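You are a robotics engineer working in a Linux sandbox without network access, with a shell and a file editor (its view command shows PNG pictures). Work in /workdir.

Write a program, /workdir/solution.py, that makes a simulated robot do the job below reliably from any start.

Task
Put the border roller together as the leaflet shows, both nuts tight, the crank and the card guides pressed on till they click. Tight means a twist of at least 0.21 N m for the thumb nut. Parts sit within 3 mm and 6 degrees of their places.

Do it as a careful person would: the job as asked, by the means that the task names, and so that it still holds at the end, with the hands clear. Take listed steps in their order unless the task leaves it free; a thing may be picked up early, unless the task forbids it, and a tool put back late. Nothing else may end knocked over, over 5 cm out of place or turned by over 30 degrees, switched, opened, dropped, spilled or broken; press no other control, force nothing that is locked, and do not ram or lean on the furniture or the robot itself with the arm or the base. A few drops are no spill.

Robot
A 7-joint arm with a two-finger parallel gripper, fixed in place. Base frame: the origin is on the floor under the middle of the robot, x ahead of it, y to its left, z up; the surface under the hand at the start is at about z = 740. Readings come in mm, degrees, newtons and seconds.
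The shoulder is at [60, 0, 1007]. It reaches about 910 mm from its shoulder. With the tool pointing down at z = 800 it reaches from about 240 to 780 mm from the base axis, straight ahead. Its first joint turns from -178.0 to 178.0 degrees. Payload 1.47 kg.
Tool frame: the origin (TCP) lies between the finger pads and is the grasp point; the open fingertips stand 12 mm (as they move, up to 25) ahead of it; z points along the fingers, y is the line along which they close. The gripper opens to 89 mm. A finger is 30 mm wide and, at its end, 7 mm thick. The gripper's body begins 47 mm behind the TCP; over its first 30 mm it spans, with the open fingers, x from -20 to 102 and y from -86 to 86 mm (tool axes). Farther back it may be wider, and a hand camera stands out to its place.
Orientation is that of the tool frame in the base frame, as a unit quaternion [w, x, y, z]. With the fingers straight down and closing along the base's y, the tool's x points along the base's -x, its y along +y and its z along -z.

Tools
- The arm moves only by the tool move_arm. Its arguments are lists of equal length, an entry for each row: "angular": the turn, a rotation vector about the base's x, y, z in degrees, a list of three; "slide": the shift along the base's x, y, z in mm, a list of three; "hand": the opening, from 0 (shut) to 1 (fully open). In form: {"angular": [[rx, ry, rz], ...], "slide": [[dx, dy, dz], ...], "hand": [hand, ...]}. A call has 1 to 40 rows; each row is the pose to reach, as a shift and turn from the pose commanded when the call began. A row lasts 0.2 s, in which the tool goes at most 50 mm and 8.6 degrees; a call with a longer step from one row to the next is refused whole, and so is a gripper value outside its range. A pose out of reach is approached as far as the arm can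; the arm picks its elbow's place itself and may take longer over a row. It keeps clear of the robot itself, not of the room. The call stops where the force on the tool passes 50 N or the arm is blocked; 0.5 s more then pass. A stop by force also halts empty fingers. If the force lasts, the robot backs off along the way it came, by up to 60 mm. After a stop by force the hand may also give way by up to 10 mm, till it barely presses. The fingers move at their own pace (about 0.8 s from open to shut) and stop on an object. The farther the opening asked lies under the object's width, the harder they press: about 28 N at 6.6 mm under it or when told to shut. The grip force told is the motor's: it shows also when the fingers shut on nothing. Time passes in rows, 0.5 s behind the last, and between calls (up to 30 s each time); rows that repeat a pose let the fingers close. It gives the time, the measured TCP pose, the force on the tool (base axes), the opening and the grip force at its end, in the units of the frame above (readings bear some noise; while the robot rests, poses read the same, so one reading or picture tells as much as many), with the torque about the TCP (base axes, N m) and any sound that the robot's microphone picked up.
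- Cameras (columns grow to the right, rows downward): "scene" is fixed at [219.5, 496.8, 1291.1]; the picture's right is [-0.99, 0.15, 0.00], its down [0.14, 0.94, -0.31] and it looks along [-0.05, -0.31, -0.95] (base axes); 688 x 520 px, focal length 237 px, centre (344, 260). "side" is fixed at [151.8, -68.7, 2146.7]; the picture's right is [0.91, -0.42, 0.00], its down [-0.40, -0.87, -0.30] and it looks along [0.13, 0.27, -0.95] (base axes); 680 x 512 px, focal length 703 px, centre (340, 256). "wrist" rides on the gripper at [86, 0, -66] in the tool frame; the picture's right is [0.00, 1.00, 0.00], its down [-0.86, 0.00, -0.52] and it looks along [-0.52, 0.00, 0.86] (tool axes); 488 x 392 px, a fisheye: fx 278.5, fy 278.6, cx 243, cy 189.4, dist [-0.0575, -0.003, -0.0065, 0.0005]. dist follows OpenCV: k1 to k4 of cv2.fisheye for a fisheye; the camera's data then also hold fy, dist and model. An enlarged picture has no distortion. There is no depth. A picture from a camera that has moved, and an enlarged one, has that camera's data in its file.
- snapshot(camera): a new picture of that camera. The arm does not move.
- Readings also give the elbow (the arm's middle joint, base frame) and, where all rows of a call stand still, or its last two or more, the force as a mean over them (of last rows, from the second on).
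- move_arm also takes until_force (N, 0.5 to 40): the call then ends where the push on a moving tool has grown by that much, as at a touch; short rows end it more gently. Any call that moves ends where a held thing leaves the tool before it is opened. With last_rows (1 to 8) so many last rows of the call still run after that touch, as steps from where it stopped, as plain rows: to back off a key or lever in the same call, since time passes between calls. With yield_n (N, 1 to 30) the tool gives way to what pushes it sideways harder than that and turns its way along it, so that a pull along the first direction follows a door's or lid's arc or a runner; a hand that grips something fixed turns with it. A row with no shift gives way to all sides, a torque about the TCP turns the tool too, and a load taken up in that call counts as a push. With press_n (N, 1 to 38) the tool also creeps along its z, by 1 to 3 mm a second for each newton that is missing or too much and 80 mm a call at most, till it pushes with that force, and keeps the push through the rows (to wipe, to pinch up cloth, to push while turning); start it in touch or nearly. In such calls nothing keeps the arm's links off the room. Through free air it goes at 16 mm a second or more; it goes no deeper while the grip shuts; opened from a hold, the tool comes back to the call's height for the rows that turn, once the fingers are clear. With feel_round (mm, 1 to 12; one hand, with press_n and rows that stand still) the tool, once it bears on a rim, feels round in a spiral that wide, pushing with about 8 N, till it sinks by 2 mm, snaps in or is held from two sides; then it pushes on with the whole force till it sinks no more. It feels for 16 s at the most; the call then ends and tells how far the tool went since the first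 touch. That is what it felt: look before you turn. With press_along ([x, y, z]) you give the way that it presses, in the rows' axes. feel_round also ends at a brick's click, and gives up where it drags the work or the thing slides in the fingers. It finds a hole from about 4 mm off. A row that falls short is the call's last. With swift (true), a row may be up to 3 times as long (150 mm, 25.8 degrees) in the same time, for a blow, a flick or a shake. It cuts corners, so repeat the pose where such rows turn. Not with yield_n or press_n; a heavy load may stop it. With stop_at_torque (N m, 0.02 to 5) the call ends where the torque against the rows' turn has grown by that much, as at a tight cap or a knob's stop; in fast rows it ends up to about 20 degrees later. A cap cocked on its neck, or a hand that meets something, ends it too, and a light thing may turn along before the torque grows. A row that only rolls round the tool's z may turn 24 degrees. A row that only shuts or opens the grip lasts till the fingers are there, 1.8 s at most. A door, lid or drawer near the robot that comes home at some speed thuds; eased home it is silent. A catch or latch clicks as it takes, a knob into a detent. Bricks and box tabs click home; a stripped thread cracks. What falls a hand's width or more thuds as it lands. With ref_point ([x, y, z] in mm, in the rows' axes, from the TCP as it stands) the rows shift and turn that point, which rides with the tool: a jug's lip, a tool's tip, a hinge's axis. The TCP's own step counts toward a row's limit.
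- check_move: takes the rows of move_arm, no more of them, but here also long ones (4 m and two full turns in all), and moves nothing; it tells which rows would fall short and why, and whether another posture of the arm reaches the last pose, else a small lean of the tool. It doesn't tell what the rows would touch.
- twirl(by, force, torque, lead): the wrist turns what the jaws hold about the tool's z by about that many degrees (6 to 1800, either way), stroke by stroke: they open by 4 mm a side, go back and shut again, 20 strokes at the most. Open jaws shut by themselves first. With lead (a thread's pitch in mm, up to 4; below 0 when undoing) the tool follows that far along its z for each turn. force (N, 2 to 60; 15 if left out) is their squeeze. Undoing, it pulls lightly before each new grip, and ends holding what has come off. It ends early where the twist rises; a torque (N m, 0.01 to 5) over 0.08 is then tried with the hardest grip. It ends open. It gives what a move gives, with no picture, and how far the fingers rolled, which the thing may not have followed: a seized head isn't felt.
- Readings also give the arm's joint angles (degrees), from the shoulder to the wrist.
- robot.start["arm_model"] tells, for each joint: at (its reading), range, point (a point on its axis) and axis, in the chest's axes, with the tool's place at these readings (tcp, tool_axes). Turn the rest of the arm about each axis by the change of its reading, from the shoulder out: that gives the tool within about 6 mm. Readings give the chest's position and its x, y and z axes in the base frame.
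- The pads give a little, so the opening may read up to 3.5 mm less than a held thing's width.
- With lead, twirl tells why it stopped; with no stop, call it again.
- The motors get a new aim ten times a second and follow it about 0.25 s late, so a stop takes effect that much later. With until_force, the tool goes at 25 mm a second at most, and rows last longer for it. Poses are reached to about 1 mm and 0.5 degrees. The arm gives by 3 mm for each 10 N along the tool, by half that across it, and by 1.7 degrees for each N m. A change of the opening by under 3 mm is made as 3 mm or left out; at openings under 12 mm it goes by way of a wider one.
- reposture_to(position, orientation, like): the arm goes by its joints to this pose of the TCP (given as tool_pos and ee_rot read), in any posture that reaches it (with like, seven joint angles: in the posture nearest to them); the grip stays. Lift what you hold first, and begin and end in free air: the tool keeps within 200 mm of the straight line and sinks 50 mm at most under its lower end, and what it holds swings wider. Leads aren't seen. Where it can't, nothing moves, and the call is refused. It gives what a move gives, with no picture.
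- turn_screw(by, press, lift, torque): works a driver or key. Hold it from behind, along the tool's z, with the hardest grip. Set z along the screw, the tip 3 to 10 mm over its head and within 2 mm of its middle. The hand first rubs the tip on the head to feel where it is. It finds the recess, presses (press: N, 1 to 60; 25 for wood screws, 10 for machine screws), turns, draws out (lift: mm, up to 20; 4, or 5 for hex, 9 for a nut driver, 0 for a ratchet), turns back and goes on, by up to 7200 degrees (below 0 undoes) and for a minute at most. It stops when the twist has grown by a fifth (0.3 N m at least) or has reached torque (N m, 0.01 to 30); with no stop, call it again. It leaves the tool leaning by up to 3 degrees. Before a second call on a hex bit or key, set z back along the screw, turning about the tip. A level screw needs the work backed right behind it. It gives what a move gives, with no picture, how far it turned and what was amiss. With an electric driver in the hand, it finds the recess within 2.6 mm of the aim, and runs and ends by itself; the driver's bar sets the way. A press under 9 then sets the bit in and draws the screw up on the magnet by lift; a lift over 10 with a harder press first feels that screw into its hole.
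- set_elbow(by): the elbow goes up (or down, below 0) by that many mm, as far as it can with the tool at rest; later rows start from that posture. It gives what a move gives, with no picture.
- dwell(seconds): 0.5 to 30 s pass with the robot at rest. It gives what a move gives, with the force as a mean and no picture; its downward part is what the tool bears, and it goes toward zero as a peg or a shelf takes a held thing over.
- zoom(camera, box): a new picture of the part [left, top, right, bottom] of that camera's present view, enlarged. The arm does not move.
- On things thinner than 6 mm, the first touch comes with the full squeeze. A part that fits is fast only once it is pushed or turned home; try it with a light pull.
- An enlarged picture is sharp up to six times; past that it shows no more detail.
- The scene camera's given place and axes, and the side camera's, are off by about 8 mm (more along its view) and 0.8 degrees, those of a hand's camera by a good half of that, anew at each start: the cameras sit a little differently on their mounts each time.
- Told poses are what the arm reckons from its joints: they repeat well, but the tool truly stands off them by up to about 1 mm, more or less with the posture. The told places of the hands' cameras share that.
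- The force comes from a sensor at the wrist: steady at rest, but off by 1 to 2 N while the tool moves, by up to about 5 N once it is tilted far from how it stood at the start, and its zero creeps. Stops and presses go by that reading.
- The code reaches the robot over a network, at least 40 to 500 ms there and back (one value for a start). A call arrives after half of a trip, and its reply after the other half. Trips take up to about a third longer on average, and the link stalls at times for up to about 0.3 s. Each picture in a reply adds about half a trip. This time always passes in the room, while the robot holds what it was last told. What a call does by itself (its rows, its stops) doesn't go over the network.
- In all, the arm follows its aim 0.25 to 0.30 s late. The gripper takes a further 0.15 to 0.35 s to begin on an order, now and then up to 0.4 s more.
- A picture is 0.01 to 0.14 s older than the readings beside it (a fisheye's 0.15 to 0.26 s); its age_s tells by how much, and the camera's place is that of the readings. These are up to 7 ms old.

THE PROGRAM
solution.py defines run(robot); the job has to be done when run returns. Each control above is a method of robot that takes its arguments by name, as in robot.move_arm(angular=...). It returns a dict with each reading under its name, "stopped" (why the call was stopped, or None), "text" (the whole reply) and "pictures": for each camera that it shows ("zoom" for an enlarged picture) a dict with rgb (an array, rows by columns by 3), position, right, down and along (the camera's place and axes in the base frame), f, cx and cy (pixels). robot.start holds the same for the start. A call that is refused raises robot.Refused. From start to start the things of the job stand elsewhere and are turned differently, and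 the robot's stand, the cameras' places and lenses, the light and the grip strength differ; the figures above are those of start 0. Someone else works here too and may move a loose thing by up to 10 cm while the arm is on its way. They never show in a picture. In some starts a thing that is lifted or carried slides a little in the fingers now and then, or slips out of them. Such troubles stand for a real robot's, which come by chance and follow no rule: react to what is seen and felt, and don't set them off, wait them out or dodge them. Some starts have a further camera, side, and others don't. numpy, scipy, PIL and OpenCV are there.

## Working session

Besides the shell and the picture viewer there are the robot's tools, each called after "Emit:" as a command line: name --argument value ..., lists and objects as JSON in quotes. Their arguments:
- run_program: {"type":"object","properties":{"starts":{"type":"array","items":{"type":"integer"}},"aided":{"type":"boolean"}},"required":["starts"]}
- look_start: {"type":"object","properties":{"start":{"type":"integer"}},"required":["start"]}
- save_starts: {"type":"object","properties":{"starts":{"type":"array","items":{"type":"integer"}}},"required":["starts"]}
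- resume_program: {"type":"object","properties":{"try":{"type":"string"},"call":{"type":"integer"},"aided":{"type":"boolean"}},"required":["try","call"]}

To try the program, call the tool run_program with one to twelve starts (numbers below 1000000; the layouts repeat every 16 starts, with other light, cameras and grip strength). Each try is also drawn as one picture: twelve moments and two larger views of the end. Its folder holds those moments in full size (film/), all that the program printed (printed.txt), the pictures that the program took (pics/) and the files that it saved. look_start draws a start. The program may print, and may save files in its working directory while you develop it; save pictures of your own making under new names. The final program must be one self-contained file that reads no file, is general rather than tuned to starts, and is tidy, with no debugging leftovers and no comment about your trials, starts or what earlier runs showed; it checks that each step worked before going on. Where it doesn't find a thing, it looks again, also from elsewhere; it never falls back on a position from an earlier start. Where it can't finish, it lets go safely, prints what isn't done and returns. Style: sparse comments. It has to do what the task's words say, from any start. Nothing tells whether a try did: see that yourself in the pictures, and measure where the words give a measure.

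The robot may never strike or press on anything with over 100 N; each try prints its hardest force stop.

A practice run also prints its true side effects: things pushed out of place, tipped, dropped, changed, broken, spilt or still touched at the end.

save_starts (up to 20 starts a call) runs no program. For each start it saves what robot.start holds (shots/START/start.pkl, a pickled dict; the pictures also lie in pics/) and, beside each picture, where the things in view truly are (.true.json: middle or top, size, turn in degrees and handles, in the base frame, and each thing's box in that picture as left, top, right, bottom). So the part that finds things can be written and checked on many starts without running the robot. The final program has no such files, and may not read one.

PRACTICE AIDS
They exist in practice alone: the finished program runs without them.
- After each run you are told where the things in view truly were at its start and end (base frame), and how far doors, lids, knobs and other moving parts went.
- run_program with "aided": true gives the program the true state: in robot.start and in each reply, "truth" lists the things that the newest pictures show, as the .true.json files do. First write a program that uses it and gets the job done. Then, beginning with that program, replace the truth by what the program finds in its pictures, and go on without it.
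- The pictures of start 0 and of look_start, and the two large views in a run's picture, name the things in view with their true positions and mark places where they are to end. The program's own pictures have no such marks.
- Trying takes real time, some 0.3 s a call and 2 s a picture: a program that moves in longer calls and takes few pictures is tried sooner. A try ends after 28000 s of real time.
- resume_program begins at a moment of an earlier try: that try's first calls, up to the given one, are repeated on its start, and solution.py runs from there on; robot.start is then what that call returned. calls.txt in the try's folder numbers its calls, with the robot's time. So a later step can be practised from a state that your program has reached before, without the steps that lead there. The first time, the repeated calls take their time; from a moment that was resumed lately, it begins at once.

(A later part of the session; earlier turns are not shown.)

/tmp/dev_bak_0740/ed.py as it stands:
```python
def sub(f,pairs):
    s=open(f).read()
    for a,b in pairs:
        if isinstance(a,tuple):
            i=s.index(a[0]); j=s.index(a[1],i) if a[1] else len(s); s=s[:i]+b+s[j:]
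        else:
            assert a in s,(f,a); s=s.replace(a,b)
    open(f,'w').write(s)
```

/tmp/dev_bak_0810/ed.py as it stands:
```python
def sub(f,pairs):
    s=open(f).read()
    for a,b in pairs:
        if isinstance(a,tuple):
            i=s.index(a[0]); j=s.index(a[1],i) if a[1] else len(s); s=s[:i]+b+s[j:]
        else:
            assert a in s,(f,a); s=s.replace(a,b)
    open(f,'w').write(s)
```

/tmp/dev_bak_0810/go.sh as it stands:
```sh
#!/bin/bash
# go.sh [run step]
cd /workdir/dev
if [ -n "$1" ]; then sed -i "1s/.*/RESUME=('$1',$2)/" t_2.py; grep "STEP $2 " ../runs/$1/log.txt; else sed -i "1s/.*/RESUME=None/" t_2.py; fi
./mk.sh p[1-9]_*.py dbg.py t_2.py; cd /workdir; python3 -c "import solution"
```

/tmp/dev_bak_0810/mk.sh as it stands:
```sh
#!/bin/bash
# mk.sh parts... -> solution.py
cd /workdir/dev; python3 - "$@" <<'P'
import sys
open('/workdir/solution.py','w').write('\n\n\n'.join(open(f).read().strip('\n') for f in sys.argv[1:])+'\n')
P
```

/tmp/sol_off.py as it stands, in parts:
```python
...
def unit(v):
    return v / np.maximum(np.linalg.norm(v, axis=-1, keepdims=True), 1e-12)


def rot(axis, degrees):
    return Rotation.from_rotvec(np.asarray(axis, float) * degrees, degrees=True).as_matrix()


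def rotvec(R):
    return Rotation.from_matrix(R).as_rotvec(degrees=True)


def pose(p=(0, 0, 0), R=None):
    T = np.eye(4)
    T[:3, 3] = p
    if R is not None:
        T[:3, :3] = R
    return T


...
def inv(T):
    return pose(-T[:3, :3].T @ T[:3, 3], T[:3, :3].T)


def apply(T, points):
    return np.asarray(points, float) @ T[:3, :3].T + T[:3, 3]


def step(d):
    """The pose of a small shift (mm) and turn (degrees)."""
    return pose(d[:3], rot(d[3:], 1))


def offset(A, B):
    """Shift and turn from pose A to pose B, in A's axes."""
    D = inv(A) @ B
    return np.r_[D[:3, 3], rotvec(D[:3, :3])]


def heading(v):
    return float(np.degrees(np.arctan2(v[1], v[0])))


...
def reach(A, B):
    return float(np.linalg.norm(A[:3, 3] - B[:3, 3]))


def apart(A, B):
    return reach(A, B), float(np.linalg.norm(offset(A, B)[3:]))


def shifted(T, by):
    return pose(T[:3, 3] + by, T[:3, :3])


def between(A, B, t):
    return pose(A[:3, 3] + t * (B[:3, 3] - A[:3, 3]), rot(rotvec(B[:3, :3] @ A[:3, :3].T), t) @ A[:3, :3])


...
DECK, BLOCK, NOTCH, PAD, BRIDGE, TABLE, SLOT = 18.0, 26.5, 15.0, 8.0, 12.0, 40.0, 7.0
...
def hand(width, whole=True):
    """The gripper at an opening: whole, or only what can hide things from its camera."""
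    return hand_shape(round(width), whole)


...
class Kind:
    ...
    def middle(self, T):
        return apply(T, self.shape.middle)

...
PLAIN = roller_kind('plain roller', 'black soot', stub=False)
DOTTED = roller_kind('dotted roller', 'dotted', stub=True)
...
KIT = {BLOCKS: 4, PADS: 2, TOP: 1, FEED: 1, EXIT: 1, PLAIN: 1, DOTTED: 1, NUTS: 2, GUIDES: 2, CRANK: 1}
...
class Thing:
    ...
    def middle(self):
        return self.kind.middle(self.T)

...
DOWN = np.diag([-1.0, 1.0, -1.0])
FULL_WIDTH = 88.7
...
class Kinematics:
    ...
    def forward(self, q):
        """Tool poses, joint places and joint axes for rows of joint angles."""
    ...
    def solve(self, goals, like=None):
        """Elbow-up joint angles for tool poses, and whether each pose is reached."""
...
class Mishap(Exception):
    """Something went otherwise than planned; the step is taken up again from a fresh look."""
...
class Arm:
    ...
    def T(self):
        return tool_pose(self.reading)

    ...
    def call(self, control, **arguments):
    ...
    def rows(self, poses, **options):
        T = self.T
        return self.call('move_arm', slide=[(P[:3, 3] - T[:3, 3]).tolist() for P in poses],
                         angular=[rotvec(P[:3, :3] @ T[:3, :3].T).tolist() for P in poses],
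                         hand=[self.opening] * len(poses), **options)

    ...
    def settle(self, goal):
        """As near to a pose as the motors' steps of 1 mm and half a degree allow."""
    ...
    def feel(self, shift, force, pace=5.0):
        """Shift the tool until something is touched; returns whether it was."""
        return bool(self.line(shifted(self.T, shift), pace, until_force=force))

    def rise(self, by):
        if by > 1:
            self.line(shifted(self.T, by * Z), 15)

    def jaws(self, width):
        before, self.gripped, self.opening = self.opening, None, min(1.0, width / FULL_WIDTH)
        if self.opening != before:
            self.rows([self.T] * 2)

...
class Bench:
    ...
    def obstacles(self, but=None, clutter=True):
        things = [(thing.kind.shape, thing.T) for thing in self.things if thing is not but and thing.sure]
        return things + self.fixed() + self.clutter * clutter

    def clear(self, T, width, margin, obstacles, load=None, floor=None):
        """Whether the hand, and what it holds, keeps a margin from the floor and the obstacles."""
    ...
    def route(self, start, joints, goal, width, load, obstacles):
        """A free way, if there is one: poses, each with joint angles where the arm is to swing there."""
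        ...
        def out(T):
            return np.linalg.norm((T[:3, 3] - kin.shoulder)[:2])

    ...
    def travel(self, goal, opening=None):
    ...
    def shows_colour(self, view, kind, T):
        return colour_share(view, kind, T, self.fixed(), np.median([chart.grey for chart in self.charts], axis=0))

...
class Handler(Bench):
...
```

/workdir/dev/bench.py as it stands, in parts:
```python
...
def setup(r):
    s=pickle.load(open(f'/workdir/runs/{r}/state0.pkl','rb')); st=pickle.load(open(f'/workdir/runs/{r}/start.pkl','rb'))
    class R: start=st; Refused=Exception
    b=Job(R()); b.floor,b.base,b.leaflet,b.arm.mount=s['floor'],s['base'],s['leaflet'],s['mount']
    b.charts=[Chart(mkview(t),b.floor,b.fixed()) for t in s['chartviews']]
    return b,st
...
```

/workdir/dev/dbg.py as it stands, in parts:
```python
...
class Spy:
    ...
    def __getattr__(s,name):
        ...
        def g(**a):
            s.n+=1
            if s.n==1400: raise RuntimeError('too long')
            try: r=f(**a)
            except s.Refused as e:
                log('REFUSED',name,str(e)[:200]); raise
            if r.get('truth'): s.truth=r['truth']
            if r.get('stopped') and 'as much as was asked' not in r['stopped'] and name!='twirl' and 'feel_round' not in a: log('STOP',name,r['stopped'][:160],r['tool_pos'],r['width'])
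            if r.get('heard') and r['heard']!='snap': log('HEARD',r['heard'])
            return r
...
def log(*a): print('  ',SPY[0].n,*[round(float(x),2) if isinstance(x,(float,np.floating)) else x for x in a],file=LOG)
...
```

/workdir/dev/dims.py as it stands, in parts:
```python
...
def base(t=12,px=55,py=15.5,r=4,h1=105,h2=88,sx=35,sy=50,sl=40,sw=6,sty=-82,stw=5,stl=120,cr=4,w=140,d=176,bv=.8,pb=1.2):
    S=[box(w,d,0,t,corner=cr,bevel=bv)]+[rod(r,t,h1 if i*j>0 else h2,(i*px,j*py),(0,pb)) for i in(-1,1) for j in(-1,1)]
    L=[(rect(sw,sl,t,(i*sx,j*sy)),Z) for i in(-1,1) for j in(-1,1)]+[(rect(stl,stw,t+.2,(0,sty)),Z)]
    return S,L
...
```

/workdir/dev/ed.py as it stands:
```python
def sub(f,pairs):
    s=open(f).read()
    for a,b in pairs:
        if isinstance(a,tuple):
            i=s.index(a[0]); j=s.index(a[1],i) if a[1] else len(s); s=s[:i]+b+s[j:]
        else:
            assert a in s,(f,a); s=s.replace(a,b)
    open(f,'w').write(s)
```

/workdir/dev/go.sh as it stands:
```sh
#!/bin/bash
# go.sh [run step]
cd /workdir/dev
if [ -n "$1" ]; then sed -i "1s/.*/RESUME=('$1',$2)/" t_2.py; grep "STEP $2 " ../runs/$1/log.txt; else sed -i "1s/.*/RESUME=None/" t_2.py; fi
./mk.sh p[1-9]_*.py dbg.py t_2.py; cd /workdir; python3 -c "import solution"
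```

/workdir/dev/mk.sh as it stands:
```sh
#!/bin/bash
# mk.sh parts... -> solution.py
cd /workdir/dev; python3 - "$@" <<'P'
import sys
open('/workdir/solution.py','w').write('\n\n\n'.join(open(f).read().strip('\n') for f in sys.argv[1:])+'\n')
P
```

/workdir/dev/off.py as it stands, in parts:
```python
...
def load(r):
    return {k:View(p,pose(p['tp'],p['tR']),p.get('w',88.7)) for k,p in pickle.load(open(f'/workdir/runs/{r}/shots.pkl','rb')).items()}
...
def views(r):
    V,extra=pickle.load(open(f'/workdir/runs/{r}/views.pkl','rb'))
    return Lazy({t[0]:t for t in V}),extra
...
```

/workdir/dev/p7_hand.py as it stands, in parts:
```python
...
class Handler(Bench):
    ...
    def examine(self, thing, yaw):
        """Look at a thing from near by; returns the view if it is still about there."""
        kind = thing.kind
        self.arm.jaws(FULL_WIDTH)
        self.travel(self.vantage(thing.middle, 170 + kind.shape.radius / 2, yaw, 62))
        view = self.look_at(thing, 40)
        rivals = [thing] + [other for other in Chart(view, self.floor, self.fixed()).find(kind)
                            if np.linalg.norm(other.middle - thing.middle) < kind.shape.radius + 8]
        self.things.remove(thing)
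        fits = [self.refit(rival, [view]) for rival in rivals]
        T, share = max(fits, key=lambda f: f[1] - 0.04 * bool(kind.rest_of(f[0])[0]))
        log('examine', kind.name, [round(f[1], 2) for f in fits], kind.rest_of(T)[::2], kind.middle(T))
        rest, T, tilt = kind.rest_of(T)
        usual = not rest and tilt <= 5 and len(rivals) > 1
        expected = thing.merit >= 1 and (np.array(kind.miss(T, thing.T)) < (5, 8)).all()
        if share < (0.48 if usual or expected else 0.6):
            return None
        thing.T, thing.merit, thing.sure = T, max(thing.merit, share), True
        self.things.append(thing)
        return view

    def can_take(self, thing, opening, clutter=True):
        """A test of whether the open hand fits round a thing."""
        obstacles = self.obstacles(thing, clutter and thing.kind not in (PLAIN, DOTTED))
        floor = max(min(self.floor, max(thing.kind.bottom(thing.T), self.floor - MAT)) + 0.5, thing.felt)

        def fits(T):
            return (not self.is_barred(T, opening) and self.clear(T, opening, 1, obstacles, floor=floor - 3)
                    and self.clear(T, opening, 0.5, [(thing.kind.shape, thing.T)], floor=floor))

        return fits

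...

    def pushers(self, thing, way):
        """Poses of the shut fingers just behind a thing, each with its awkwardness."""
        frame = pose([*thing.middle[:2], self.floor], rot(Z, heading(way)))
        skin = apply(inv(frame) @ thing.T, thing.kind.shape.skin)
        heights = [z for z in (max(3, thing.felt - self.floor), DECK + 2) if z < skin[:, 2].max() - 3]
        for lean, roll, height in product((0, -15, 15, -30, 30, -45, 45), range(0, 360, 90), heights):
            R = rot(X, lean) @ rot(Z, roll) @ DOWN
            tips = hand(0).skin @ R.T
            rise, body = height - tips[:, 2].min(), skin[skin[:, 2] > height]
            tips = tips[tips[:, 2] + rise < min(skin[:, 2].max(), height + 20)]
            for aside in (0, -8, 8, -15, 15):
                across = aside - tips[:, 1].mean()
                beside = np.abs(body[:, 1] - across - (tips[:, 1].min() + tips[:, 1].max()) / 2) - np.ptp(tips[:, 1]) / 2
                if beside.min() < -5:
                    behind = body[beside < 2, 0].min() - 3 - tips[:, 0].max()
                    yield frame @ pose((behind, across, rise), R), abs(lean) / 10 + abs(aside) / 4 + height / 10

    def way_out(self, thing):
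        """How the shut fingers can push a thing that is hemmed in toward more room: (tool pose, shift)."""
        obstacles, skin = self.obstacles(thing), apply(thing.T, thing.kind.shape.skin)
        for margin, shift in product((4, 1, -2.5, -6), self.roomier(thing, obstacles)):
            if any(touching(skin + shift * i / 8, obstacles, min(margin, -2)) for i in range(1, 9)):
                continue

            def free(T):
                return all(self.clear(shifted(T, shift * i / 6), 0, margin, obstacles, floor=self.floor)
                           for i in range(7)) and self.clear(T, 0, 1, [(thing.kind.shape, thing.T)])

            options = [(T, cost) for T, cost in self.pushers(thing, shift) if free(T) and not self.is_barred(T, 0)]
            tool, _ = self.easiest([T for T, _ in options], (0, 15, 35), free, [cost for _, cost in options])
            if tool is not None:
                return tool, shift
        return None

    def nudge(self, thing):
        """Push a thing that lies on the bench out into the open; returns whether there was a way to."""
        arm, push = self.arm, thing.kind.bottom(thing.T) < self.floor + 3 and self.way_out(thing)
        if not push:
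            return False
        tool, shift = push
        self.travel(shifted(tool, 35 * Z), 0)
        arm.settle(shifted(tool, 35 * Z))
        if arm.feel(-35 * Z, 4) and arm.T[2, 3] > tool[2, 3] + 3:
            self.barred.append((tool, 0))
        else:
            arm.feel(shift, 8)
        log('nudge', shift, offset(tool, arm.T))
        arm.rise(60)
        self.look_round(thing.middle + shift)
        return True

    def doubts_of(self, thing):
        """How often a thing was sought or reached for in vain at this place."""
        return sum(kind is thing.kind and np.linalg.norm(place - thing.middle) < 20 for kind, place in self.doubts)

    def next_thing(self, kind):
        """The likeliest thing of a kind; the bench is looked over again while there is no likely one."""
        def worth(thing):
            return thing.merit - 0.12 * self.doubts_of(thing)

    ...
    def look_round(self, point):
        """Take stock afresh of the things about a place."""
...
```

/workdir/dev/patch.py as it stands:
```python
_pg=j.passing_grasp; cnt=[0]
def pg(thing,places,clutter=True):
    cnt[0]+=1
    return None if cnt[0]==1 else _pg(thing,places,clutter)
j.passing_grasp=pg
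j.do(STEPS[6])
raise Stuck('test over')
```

View /tmp/m.png

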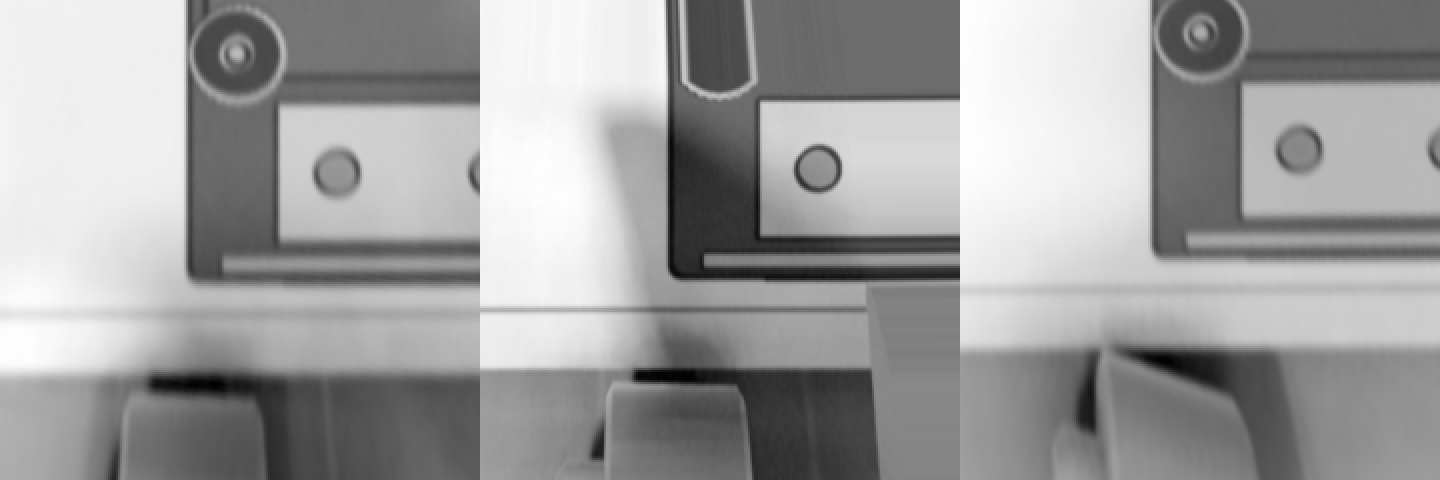

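```bash
cd /workdir/dev; cat > /tmp/e.py <<'E'
import sys; sys.path.insert(0,'/workdir/dev')
from ed import sub
sub('/workdir/dev/p7_hand.py',[(('    def pushers(','    def way_out('),'''    def pushers(self, thing, way):
        """Poses of the shut fingers just behind a thing, or on top if it rolls that way, with their awkwardness."""
        frame, spin = pose([*thing.middle[:2], self.floor], rot(Z, heading(way))), thing.kind.spin
        skin = apply(inv(frame) @ thing.T, thing.kind.shape.skin)
        top, rolls = skin[:, 2].max(), spin is not None and abs(frame[:3, 1] @ thing.T[:3, :3] @ spin) > 0.93
        heights = [z for z in (max(3, thing.felt - self.floor), DECK + 2) if z < top - 3]
        for lean, roll in product((0, -15, 15, -30, 30, -45, 45), range(0, 360, 90)):
            R = rot(X, lean) @ rot(Z, roll) @ DOWN
            fingers = hand(0).skin @ R.T
            lowest = fingers[:, 2].min()
            for height, aside in product(heights, (0, -8, 8, -15, 15)):
                tips, body = fingers[fingers[:, 2] - lowest < min(top - height, 20)], skin[skin[:, 2] > height]
                across = aside - tips[:, 1].mean()
                beside = np.maximum(tips[:, 1].min() + across - body[:, 1], body[:, 1] - across - tips[:, 1].max())
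                if beside.min() < -5:
                    place = (body[beside < 2, 0].min() - 3 - tips[:, 0].max(), across, height - lowest)
                    yield frame @ pose(place, R), abs(lean) / 10 + abs(aside) / 4 + height / 10
            if rolls and roll % 180 == 0:
                across = -fingers[fingers[:, 2] < lowest + 2, 1].mean()
                for ahead in (-10, 0, 5, 9):
                    yield frame @ pose((ahead, across, top + 1.5 - lowest), R), 8 + abs(lean) / 10 + ahead / 4

'''),(('''        tool, shift = push
''','    def doubts_of('),'''        tool, shift = push
        rolling = apply(tool, hand(0).skin)[:, 2].min() > apply(thing.T, thing.kind.shape.skin)[:, 2].max()
        self.travel(shifted(tool, 35 * Z), 0)
        arm.settle(shifted(tool, 35 * Z))
        if arm.feel(-(41 if rolling else 35) * Z, 4) and arm.T[2, 3] > tool[2, 3] + 3:
            self.barred.append((tool, 0))
        else:
            if rolling:
                arm.rows([shifted(arm.T, -2 * Z)] * 2)
            arm.feel(shift, 8)
            gone = reach(arm.T, tool)
            if gone < 8:
                self.barred.append((tool, 0))
            thing.T = shifted(thing.T, unit(shift) * (8 if rolling else max(0, gone - 4)))
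        log('nudge', rolling, shift, offset(tool, arm.T), arm.force)
        arm.rise(60)
        self.look_round(thing.middle)
        return True

'''),('''        if share < (0.48 if usual or expected else 0.6):
''','''        log('colour', self.shows_colour(view, kind, T))
        if share < (0.48 if usual or expected else 0.6) or self.shows_colour(view, kind, T) < 0.12:
'''),('''self.clear(T, opening, 1, obstacles, floor=floor - 3)
''','''self.clear(T, opening, margin, obstacles, floor=floor - 3)
'''),('''        obstacles = self.obstacles(thing, clutter and thing.kind not in (PLAIN, DOTTED))
''','''        obstacles, margin = self.obstacles(thing, clutter and thing.kind not in (PLAIN, DOTTED)), 1 if clutter else -0.5
''')])
E
python3 /tmp/e.py; ./go.sh 045_start195 6;  cut -c1-8 /tmp/fz1.txt | sort | uniq -c | sort -rn; grep -E '^\S*[XLc]' /tmp/fz1.txt
```

```text
STEP 6 card guide 285 95
     52 0F      
     39 F       
      8 n0F     
      7 nF      
      6 10F     
      2 210F    
      1 310F    
      1 20F     
      1 00F     
```

Emit:
resume_program --try "045_start195" --call 285

```text
start 195: the program ran to its end; ended at 715 s after 79 calls; force stops 0; side effects: none; picture: runs/050_start195/film.png
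truly, at the start (base frame, mm): roller base middle [399.0, 380.0, 798.0], turned -47.0 degrees; bearing block middle [476.0, 271.0, 759.0], turned -150.0 degrees; bearing block middle [235.0, 682.0, 759.0], turned -85.0 degrees; bearing block middle [42.0, 541.0, 759.0], turned 104.0 degrees; bearing block middle [221.0, 597.0, 759.0], turned 176.0 degrees; pressure pad middle [339.0, 214.0, 750.0], turned -15.0 degrees; pressure pad middle [526.0, -13.0, 750.0], turned -178.0 degrees; plain roller middle [534.0, 165.0, 766.0], turned 43.0 degrees; dotted roller middle [584.0, 199.0, 766.0], turned 43.0 degrees; feed table middle [269.0, 478.0, 766.0], turned -47.0 degrees; exit table middle [137.0, 640.0, 763.0], turned 126.0 degrees; top bridge middle [331.0, 566.0, 752.0], turned -122.0 degrees; card guide middle [385.0, 517.0, 753.0], turned -5.0 degrees; card guide middle [606.0, 340.0, 753.0], turned 151.0 degrees; thumb nut middle [701.0, 165.0, 755.0], turned -46.0 degrees; thumb nut middle [665.0, 211.0, 755.0], turned 132.0 degrees
truly, at the end (base frame, mm): roller base middle [399.0, 380.0, 798.0], turned -47.0 degrees; bearing block middle [437.0, 340.0, 777.0], turned -48.0 degrees; bearing block middle [235.0, 682.0, 759.0], turned -86.0 degrees; bearing block middle [42.0, 541.0, 759.0], turned 104.0 degrees; bearing block middle [362.0, 421.0, 777.0], turned -48.0 degrees; pressure pad middle [339.0, 214.0, 750.0], turned -15.0 degrees; pressure pad middle [526.0, -13.0, 750.0], turned -178.0 degrees; plain roller middle [400.0, 380.0, 785.0], turned -138.0 degrees; dotted roller middle [584.0, 199.0, 766.0], turned 43.0 degrees; feed table middle [360.0, 344.0, 777.0], turned -47.0 degrees; exit table middle [439.0, 416.0, 777.0], turned 133.0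 degrees; top bridge middle [331.0, 566.0, 752.0], turned -122.0 degrees; card guide middle [343.0, 361.0, 803.0], turned -97.0 degrees; card guide middle [376.0, 326.0, 803.0], turned -153.0 degrees; thumb nut middle [701.0, 165.0, 755.0], turned -46.0 degrees; thumb nut middle [665.0, 211.0, 755.0], turned 132.0 degrees
FAILED 7 Stuck('test over')
```

```bash
cat /workdir/runs/050_start195/log.txt | cut -c1-200 | head -60
```

```text
   289 examine card guide [0.96, 0.96] (0, 1.2074182697257333e-06) [587.02 428.82 752.74]
   289 colour 1.0
   298 nudge True [-25.  -43.3   0. ] [50.82 -0.25  4.24  0.    0.   -0.  ] [ 0.8 -0.2 -0.3]
   306 examine card guide [0.99, 0.99] (0, 1.2074182697257333e-06) [582.01 424.53 752.74]
   306 colour 1.0
   309 take 0 1.0 [ 0.01  0.2  -0.39 -0.22  0.   -0.  ] [581.59 424.66 752.75]
   315 gripped 21.8 [-0.43  0.45 -0.22 -0.06 -0.09 -0.24]
   321 held [-0.01 -0.06 -0.04  0.    0.    0.  ] 0.93 0.92 [ 0.28 -0.08 -0.32  0.01  0.01  0.01]
   323 laid -0.79
   329 examine card guide [0.99, 0.99] (0, 4.90455619685548e-06) [180.89 532.19 752.74]
   329 colour 1.0
   335 take 0 0.98 [ 0.01 -0.23 -0.11  0.27  0.02  0.  ] [181.06 532.41 752.75]
   340 gripped 13.6 [ 0.4  -0.14 -0.53  0.08 -0.1  -0.16]
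   347 held [ 0.72  0.45  0.35  0.    0.06 -0.  ] 0.99 0.98 [0.36 0.46 0.66 0.   1.06 0.  ]
   348 base 0.79 [ 0.7  -0.74 -0.06 -0.   -0.   -0.03]
   349 play 0.83 [ 0.52  1.04 -0.01 -0.03  0.   -0.06]
   351 hover 0 [ 0.21 -0.08 -0.1   0.15  0.13 -0.13]
   352 seat -0.47 [-0.3 -0.7  2.9] []
   355 sits None 1.0 1.0 [-0.88  0.71  0.  ] 0.09
   361 press 0.6 ['snap']
Traceback (most recent call last):
  File "solution.py", line 2393, in run
    if os.path.exists('/workdir/dev/patch.py'): exec(open('/workdir/dev/patch.py').read(),{**globals(),'j':j})
                                                ~~~~^^^^^^^^^^^^^^^^^^^^^^^^^^^^^^^^^^^^^^^^^^^^^^^^^^^^^^^^^^
  File "<string>", line 7, in <module>
<run_path>.Stuck: test over
```

```bash
cd /workdir/dev; mv patch.py /tmp/patch_nudge.py; cat > /tmp/a.py <<'E'
import sys; sys.path.insert(0,'/workdir/dev')
from plan import *
K={k.name:k for k in KIT}; out={}
for f in sorted(glob.glob('/workdir/runs/04[05]*/notes.pkl')+glob.glob('/workdir/runs/039*/notes.pkl')):
    r=f.split('/')[-2]
    if not os.path.exists(f'/workdir/runs/{r}/state0.pkl'): continue
    V,_=views(r); b,_=setup(r)
    for k,ns,T,tag in pickle.load(open(f,'rb')):
        if tag=='mat': out.setdefault(k,[]).append((round(b.shows_colour(V[ns[0]],K[k],T),2),r[-3:]))
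for k,v in out.items(): print(k,len(v),sorted(v)[:6])
E
OMP_NUM_THREADS=1 python3 /tmp/a.py;  cut -c1-8 /tmp/fz1.txt | sort | uniq -c | sort -rn; grep -E '^\S*[XLc]' /tmp/fz1.txt; tail -2 /tmp/fz1.txt
```

```text
bearing block 162 [(0.61, '173'), (0.76, '160'), (0.8, '162'), (0.82, '163'), (0.83, '193'), (0.83, '196')]
plain roller 36 [(0.8, '194'), (0.83, '173'), (0.84, '172'), (0.87, '165'), (0.87, '191'), (0.88, '169')]
feed table 44 [(1.0, '143'), (1.0, '155'), (1.0, '156'), (1.0, '157'), (1.0, '157'), (1.0, '158')]
exit table 42 [(0.97, '167'), (0.97, '175'), (0.98, '143'), (0.98, '158'), (0.98, '165'), (0.98, '169')]
card guide 135 [(0.75, '160'), (0.76, '189'), (0.77, '160'), (0.79, '160'), (0.8, '167'), (0.81, '155')]
dotted roller 34 [(0.72, '155'), (0.73, '163'), (0.73, '170'), (0.73, '194'), (0.75, '172'), (0.75, '173')]
pressure pad 80 [(0.84, '156'), (0.94, '193'), (0.95, '163'), (0.95, '166'), (0.95, '188'), (0.95, '189')]
top bridge 35 [(0.92, '167'), (0.95, '171'), (0.96, '190'), (0.97, '163'), (0.97, '194'), (0.97, '200')]
thumb nut 81 [(0.99, '170'), (0.99, '174'), (0.99, '190'), (1.0, '143'), (1.0, '143'), (1.0, '143')]
crank 43 [(0.88, '175'), (0.88, '196'), (0.89, '161'), (0.9, '159'), (0.9, '168'), (0.9, '170')]
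     75 0F      
     61 F       
     12 n0F     
     11 nF      
      6 10F     
      4 210F    
      3 00F     
      1 nn0F    
      1 n10F    
      1 310F    
      1 20F     
n0F      314 040_start160 s10 pressure pad1  [ -49. -303.] 6s
0F       315 040_start163 s14 thumb nut0  [-103. -123.] 4s
```

```bash
cd /workdir/dev; python3 - <<'E'
import sys; sys.path.insert(0,'/workdir/dev')
from ed import sub
sub('/workdir/dev/p7_hand.py',[("        log('colour', self.shows_colour(view, kind, T))\n",""),("kind, T) < 0.12:","kind, T) < 0.3:")])
E
cd ../runs; for r in 045_start188 045_start189 045_start194 045_start195; do echo == $r; sed -n '/STEP 0/,/STEP 2/p' $r/log.txt | grep -E "STEP|hover|seat|felt| on |sits|held" | cut -c1-150; done; for b in 039 040 045; do echo $b; grep -h -c " felt " ${b}_*/log.txt | tr '\n' ' '; done
```

```text
== 045_start188
STEP 0 bearing block 52 48
   72 held [-0.56 -0.03 -0.71 -0.   -0.02 -0.04] 0.98 0.97 [-0.44 -0.02 -0.86 -0.05 -0.18 -0.08]
   74 hover 0 [ 0.17  0.07  0.   -0.04 -0.14  0.01]
   75 seat 0.71 [-3.6 -2.1  5.4] []
   79 sits None 0.99 0.81 [ 0.21 -0.19  0.72] 0.51
STEP 1 bearing block 79 52
   100 held [ 0.16 -0.08 -0.75 -0.    0.04 -0.02] 0.99 1.0 [ 0.33 -0.07 -0.95 -0.04 -0.1  -0.06]
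   102 hover 0 [ 0.39 -0.17 -0.   -0.    0.04 -0.04]
   103 seat 85.26 [-0.6 -0.6 -1.8] []
   104 felt 5.36 [-2.2 -3.9 -0.4]  {}
   105 on 0.96
   109 sits None 0.98 0.36 [ 0.19 -0.42  1.01] 0.56
STEP 2 plain roller 109 55
== 045_start189
STEP 0 bearing block 49 51
   84 held [ 0.06 -0.1   0.06  0.   -0.06 -0.03] 0.83 0.83 [ 0.09 -0.1  -0.01  0.02 -1.71 -0.06]
   108 held [-0.3   0.07 -0.82  0.    0.18 -0.  ] 0.95 0.97 [-0.16  0.07 -0.98  0.01  0.27 -0.  ]
   112 hover 0 [ 0.71 -0.48 -0.    0.22 -0.14  0.12]
   113 seat 1.02 [-0.4  0.7  0.5] []
   116 sits None 0.98 0.38 [-0.13 -0.04  0.81] 0.41
STEP 1 bearing block 116 72
   131 held [ 0.24  0.2  -0.76  0.01  0.17 -0.16] 0.94 0.98 [ 0.42  0.21 -0.98  0.06  0.17 -0.15]
   133 hover 0 [ 0.57  0.15 -0.   -0.01  0.23 -0.16]
   134 seat 85.66 [-0.4  1.2 -1.4] []
   135 felt 5.56 [-0.1  4.5 -0.2]  {}
   136 on 0.86
   139 sits None 0.99 0.8 [ 0.49 -0.14  0.9 ] 0.32
STEP 2 plain roller 139 75
== 045_start194
STEP 0 bearing block 46 44
   57 STOP move_arm stopped in row 6: the held thing left the tool; the commanded pose is now the measured one [126.2, 424.5, 823.2] 39.6
   83 held [-0.78  0.06 -0.41 -0.01 -0.14  0.29] 0.95 0.94 [-0.69  0.05 -0.52 -0.17 -0.52  0.22]
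   86 hover 0 [ 0.34 -0.27 -0.    0.15 -0.06  0.08]
   87 seat 84.52 [-0.3 -0.1 -1. ] []
   88 felt 4.92 [-3.4  2.9  0. ]  {}
   89 on 0.42
   93 sits None 0.99 0.7 [ 0.47 -0.1   0.2 ] 0.37
STEP 1 bearing block 93 57
   112 held [-0.16 -0.17 -0.41  0.   -0.02 -0.11] 0.95 0.95 [-0.07 -0.17 -0.52  0.02 -0.15 -0.09]
   114 hover 0 [ 0.17  0.11 -0.    0.    0.03  0.08]
   115 seat 0.52 [-2.  -2.2  7.2] []
   119 sits None 0.98 0.7 [ 0.25 -0.37  0.64] 0.68
STEP 2 plain roller 119 61
== 045_start195
STEP 0 bearing block 47 52
   58 STOP move_arm stopped in row 5: the held thing left the tool; the commanded pose is now the measured one [234.9, 680.6, 821.1] 14.3
   87 held [ 1.26 -0.2   1.42  0.   -0.28 -0.09] 0.95 0.85 [ 0.3   0.07  2.57  0.07 -0.31 -0.22]
   91 hover 0 [-0.13  0.57 -0.    0.   -0.28 -0.47]
   92 seat 1.69 [ 1.4 -0.8  1. ] []
   95 sits None 0.99 0.37 [-0.69 -0.29  0.56] 0.6
STEP 1 bearing block 95 63
   116 held [-0.29  0.29 -0.14  0.   -0.08 -0.07] 0.96 0.96 [-0.31  0.29 -0.13  0.04 -0.14 -0.09]
   140 held [-0.19  0.14 -0.55 -0.    0.1   0.1 ] 0.94 0.95 [-0.03  0.14 -0.73 -0.02  0.1   0.11]
   144 hover 0 [ 0.02 -0.56  0.    0.03  0.17  0.06]
   145 seat 84.75 [-0.3 -0.6 -1.4] []
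   146 felt 5.25 [ 0.7  0.3 -0.3] the tool went since the first touch: [-1.2, -0.9, -67.3] {'the tool went since the first touch': [-1.2, -0.9, -67.3]
   147 on 0.75
   151 sits None 0.99 0.83 [-0.61 -0.14  0.24] 0.68
STEP 2 plain roller 151 70
039
1 0 4 7 1 2 3 2 2 2 1 0 040
6 1 4 3 0 1 1 2 5 2 0 1 045
2 1 3 0 0 2 2 2 2 0 1 1 
```

```bash
cd /workdir/runs; python3 - <<'E'
import glob,re
n=0
for f in sorted(glob.glob('03[4-9]_*/log.txt')+glob.glob('04[05]_*/log.txt')):
    L=open(f).read().split('\n'); step=''; g=None; out=[]
    for l in L:
        if l.startswith('STEP'): step=' '.join(l.split()[1:-2])
        if ' gripped ' in l: g=int(l.split()[0])
        if 'MISHAP the part slipped' in l:
            k=int(l.split()[0]); s=[x for x in L if x.strip().startswith(f'{k} STOP')]
            z=re.findall(r'\[([^\]]*)\]',s[0])[-1].split(',')[2] if s else ''
            out.append(f"{step[:9]}+{k-g}@{z.strip()[:3]}:{l.split(',')[-4].strip(chr(39)+' ')}"); n+=1
    if out: print(f[:12],' | '.join(out))
print(n)
E
```

```text
034_start126 8 bearing+3@967:bring | 8 bearing+3@967:bring
034_start132 1 bearing+2@934:go | 6 card gu+4@:lay_down | 12 top br+3@912:bring | 15 crank+3@908:bring
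034_start139 1 bearing+2@913:go | 11 pressu+4@953:bring | 11 pressu+2@891:go
036_start143 0 bearing+3@966:bring
039_start157 1 bearing+2@928:go
039_start159 11 pressu+2@890:go | 12 top br+1@808:go
040_start163 3 feed ta+3@927:bring
040_start166 14 thumb +3@906:bring
040_start170 14 thumb +3@905:bring | 14 thumb +1@813:go
040_start173 8 bearing+3@801:lay_down
045_start184 5 card gu+4@870:bring
045_start190 5 card gu+5@821:go | 15 crank+2@883:go
045_start191 3 feed ta+2@927:go
045_start193 0 bearing+2@904:go | 7 bearing+2@927:go
045_start194 0 bearing+1@823:go
045_start195 0 bearing+1@821:go
045_start196 4 exit ta+1@836:go
27
```

```bash
cd /workdir/dev; cat > drop.py <<'E'
_travel=Bench.travel; _lift=Handler.lift
_rng=[None]; _fresh=[False]
def lift(self,grasp): _lift(self,grasp); _fresh[0]=True
def travel(self,goal,opening=None):
    if _rng[0] is None: _rng[0]=np.random.default_rng(int(abs(self.base[0,3]*1e4))%100000 if self.base is not None else 1) if self.held else None
    fresh,_fresh[0]=_fresh[0],False
    if fresh and self.held and _rng[0].random()<DROP:
        arm=self.arm; way=self.route(arm.T,arm.joints,goal,arm.width,self.held,self.obstacles())
        if way:
            path=[arm.T]; q=arm.joints
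            for T,joints in way:
                if joints is None:
                    far,tu=apart(path[-1],T); n=int(max(far/25,tu/5))+1; A=path[-1]; path+=[between(A,T,i/n) for i in range(1,n+1)]; q=arm.kin.solve([T],q)[0][0]
                else:
                    n=int(np.abs((joints-q)*[3,3,2,2,1,1,1]).max()/5)+2; path+=list(arm.kin.forward(np.linspace(q,joints,n))[0][1:]); q=joints
            k=min(int(_rng[0].uniform(0.05,0.7)*len(path)),30); P=path[1:k+4]; P+=[P[-1]]*3; T=arm.T; arm.gripped=None
            w=min(1,(arm.width+22)/FULL_WIDTH)
            arm.call('move_arm',slide=[(p[:3,3]-T[:3,3]).tolist() for p in P],angular=[rotvec(p[:3,:3]@T[:3,:3].T).tolist() for p in P],hand=[0]*k+[w]*(len(P)-k))
            arm.opening=w; arm.jaws(0); log('DROP',self.held.kind.name,apply(inv(self.leaflet),arm.T[:3,3]),apply(inv(self.base),arm.T[:3,3]))
            raise Mishap('the part slipped out of the fingers')
    return _travel(self,goal,opening)
Bench.travel=travel; Handler.lift=lift; DROP=0.4
E
sed -i 's/s.n==1400/s.n==2400/' dbg.py; sed -i "1s/.*/RESUME=None/" t_2.py; ./mk.sh p[1-9]_*.py dbg.py drop.py t_2.py; cd ..; python3 -c "import solution"; pkill -f fuzz.py; cut -c1-8 /tmp/fz1.txt | sort | uniq -c | sort -rn; grep -E '^\S*[XLc]' /tmp/fz1.txt
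```

```text
     83 0F      
     73 F       
     15 n0F     
     11 nF      
      9 10F     
      4 210F    
      3 00F     
      1 nn0F    
      1 n10F    
      1 310F    
      1 20F     
```

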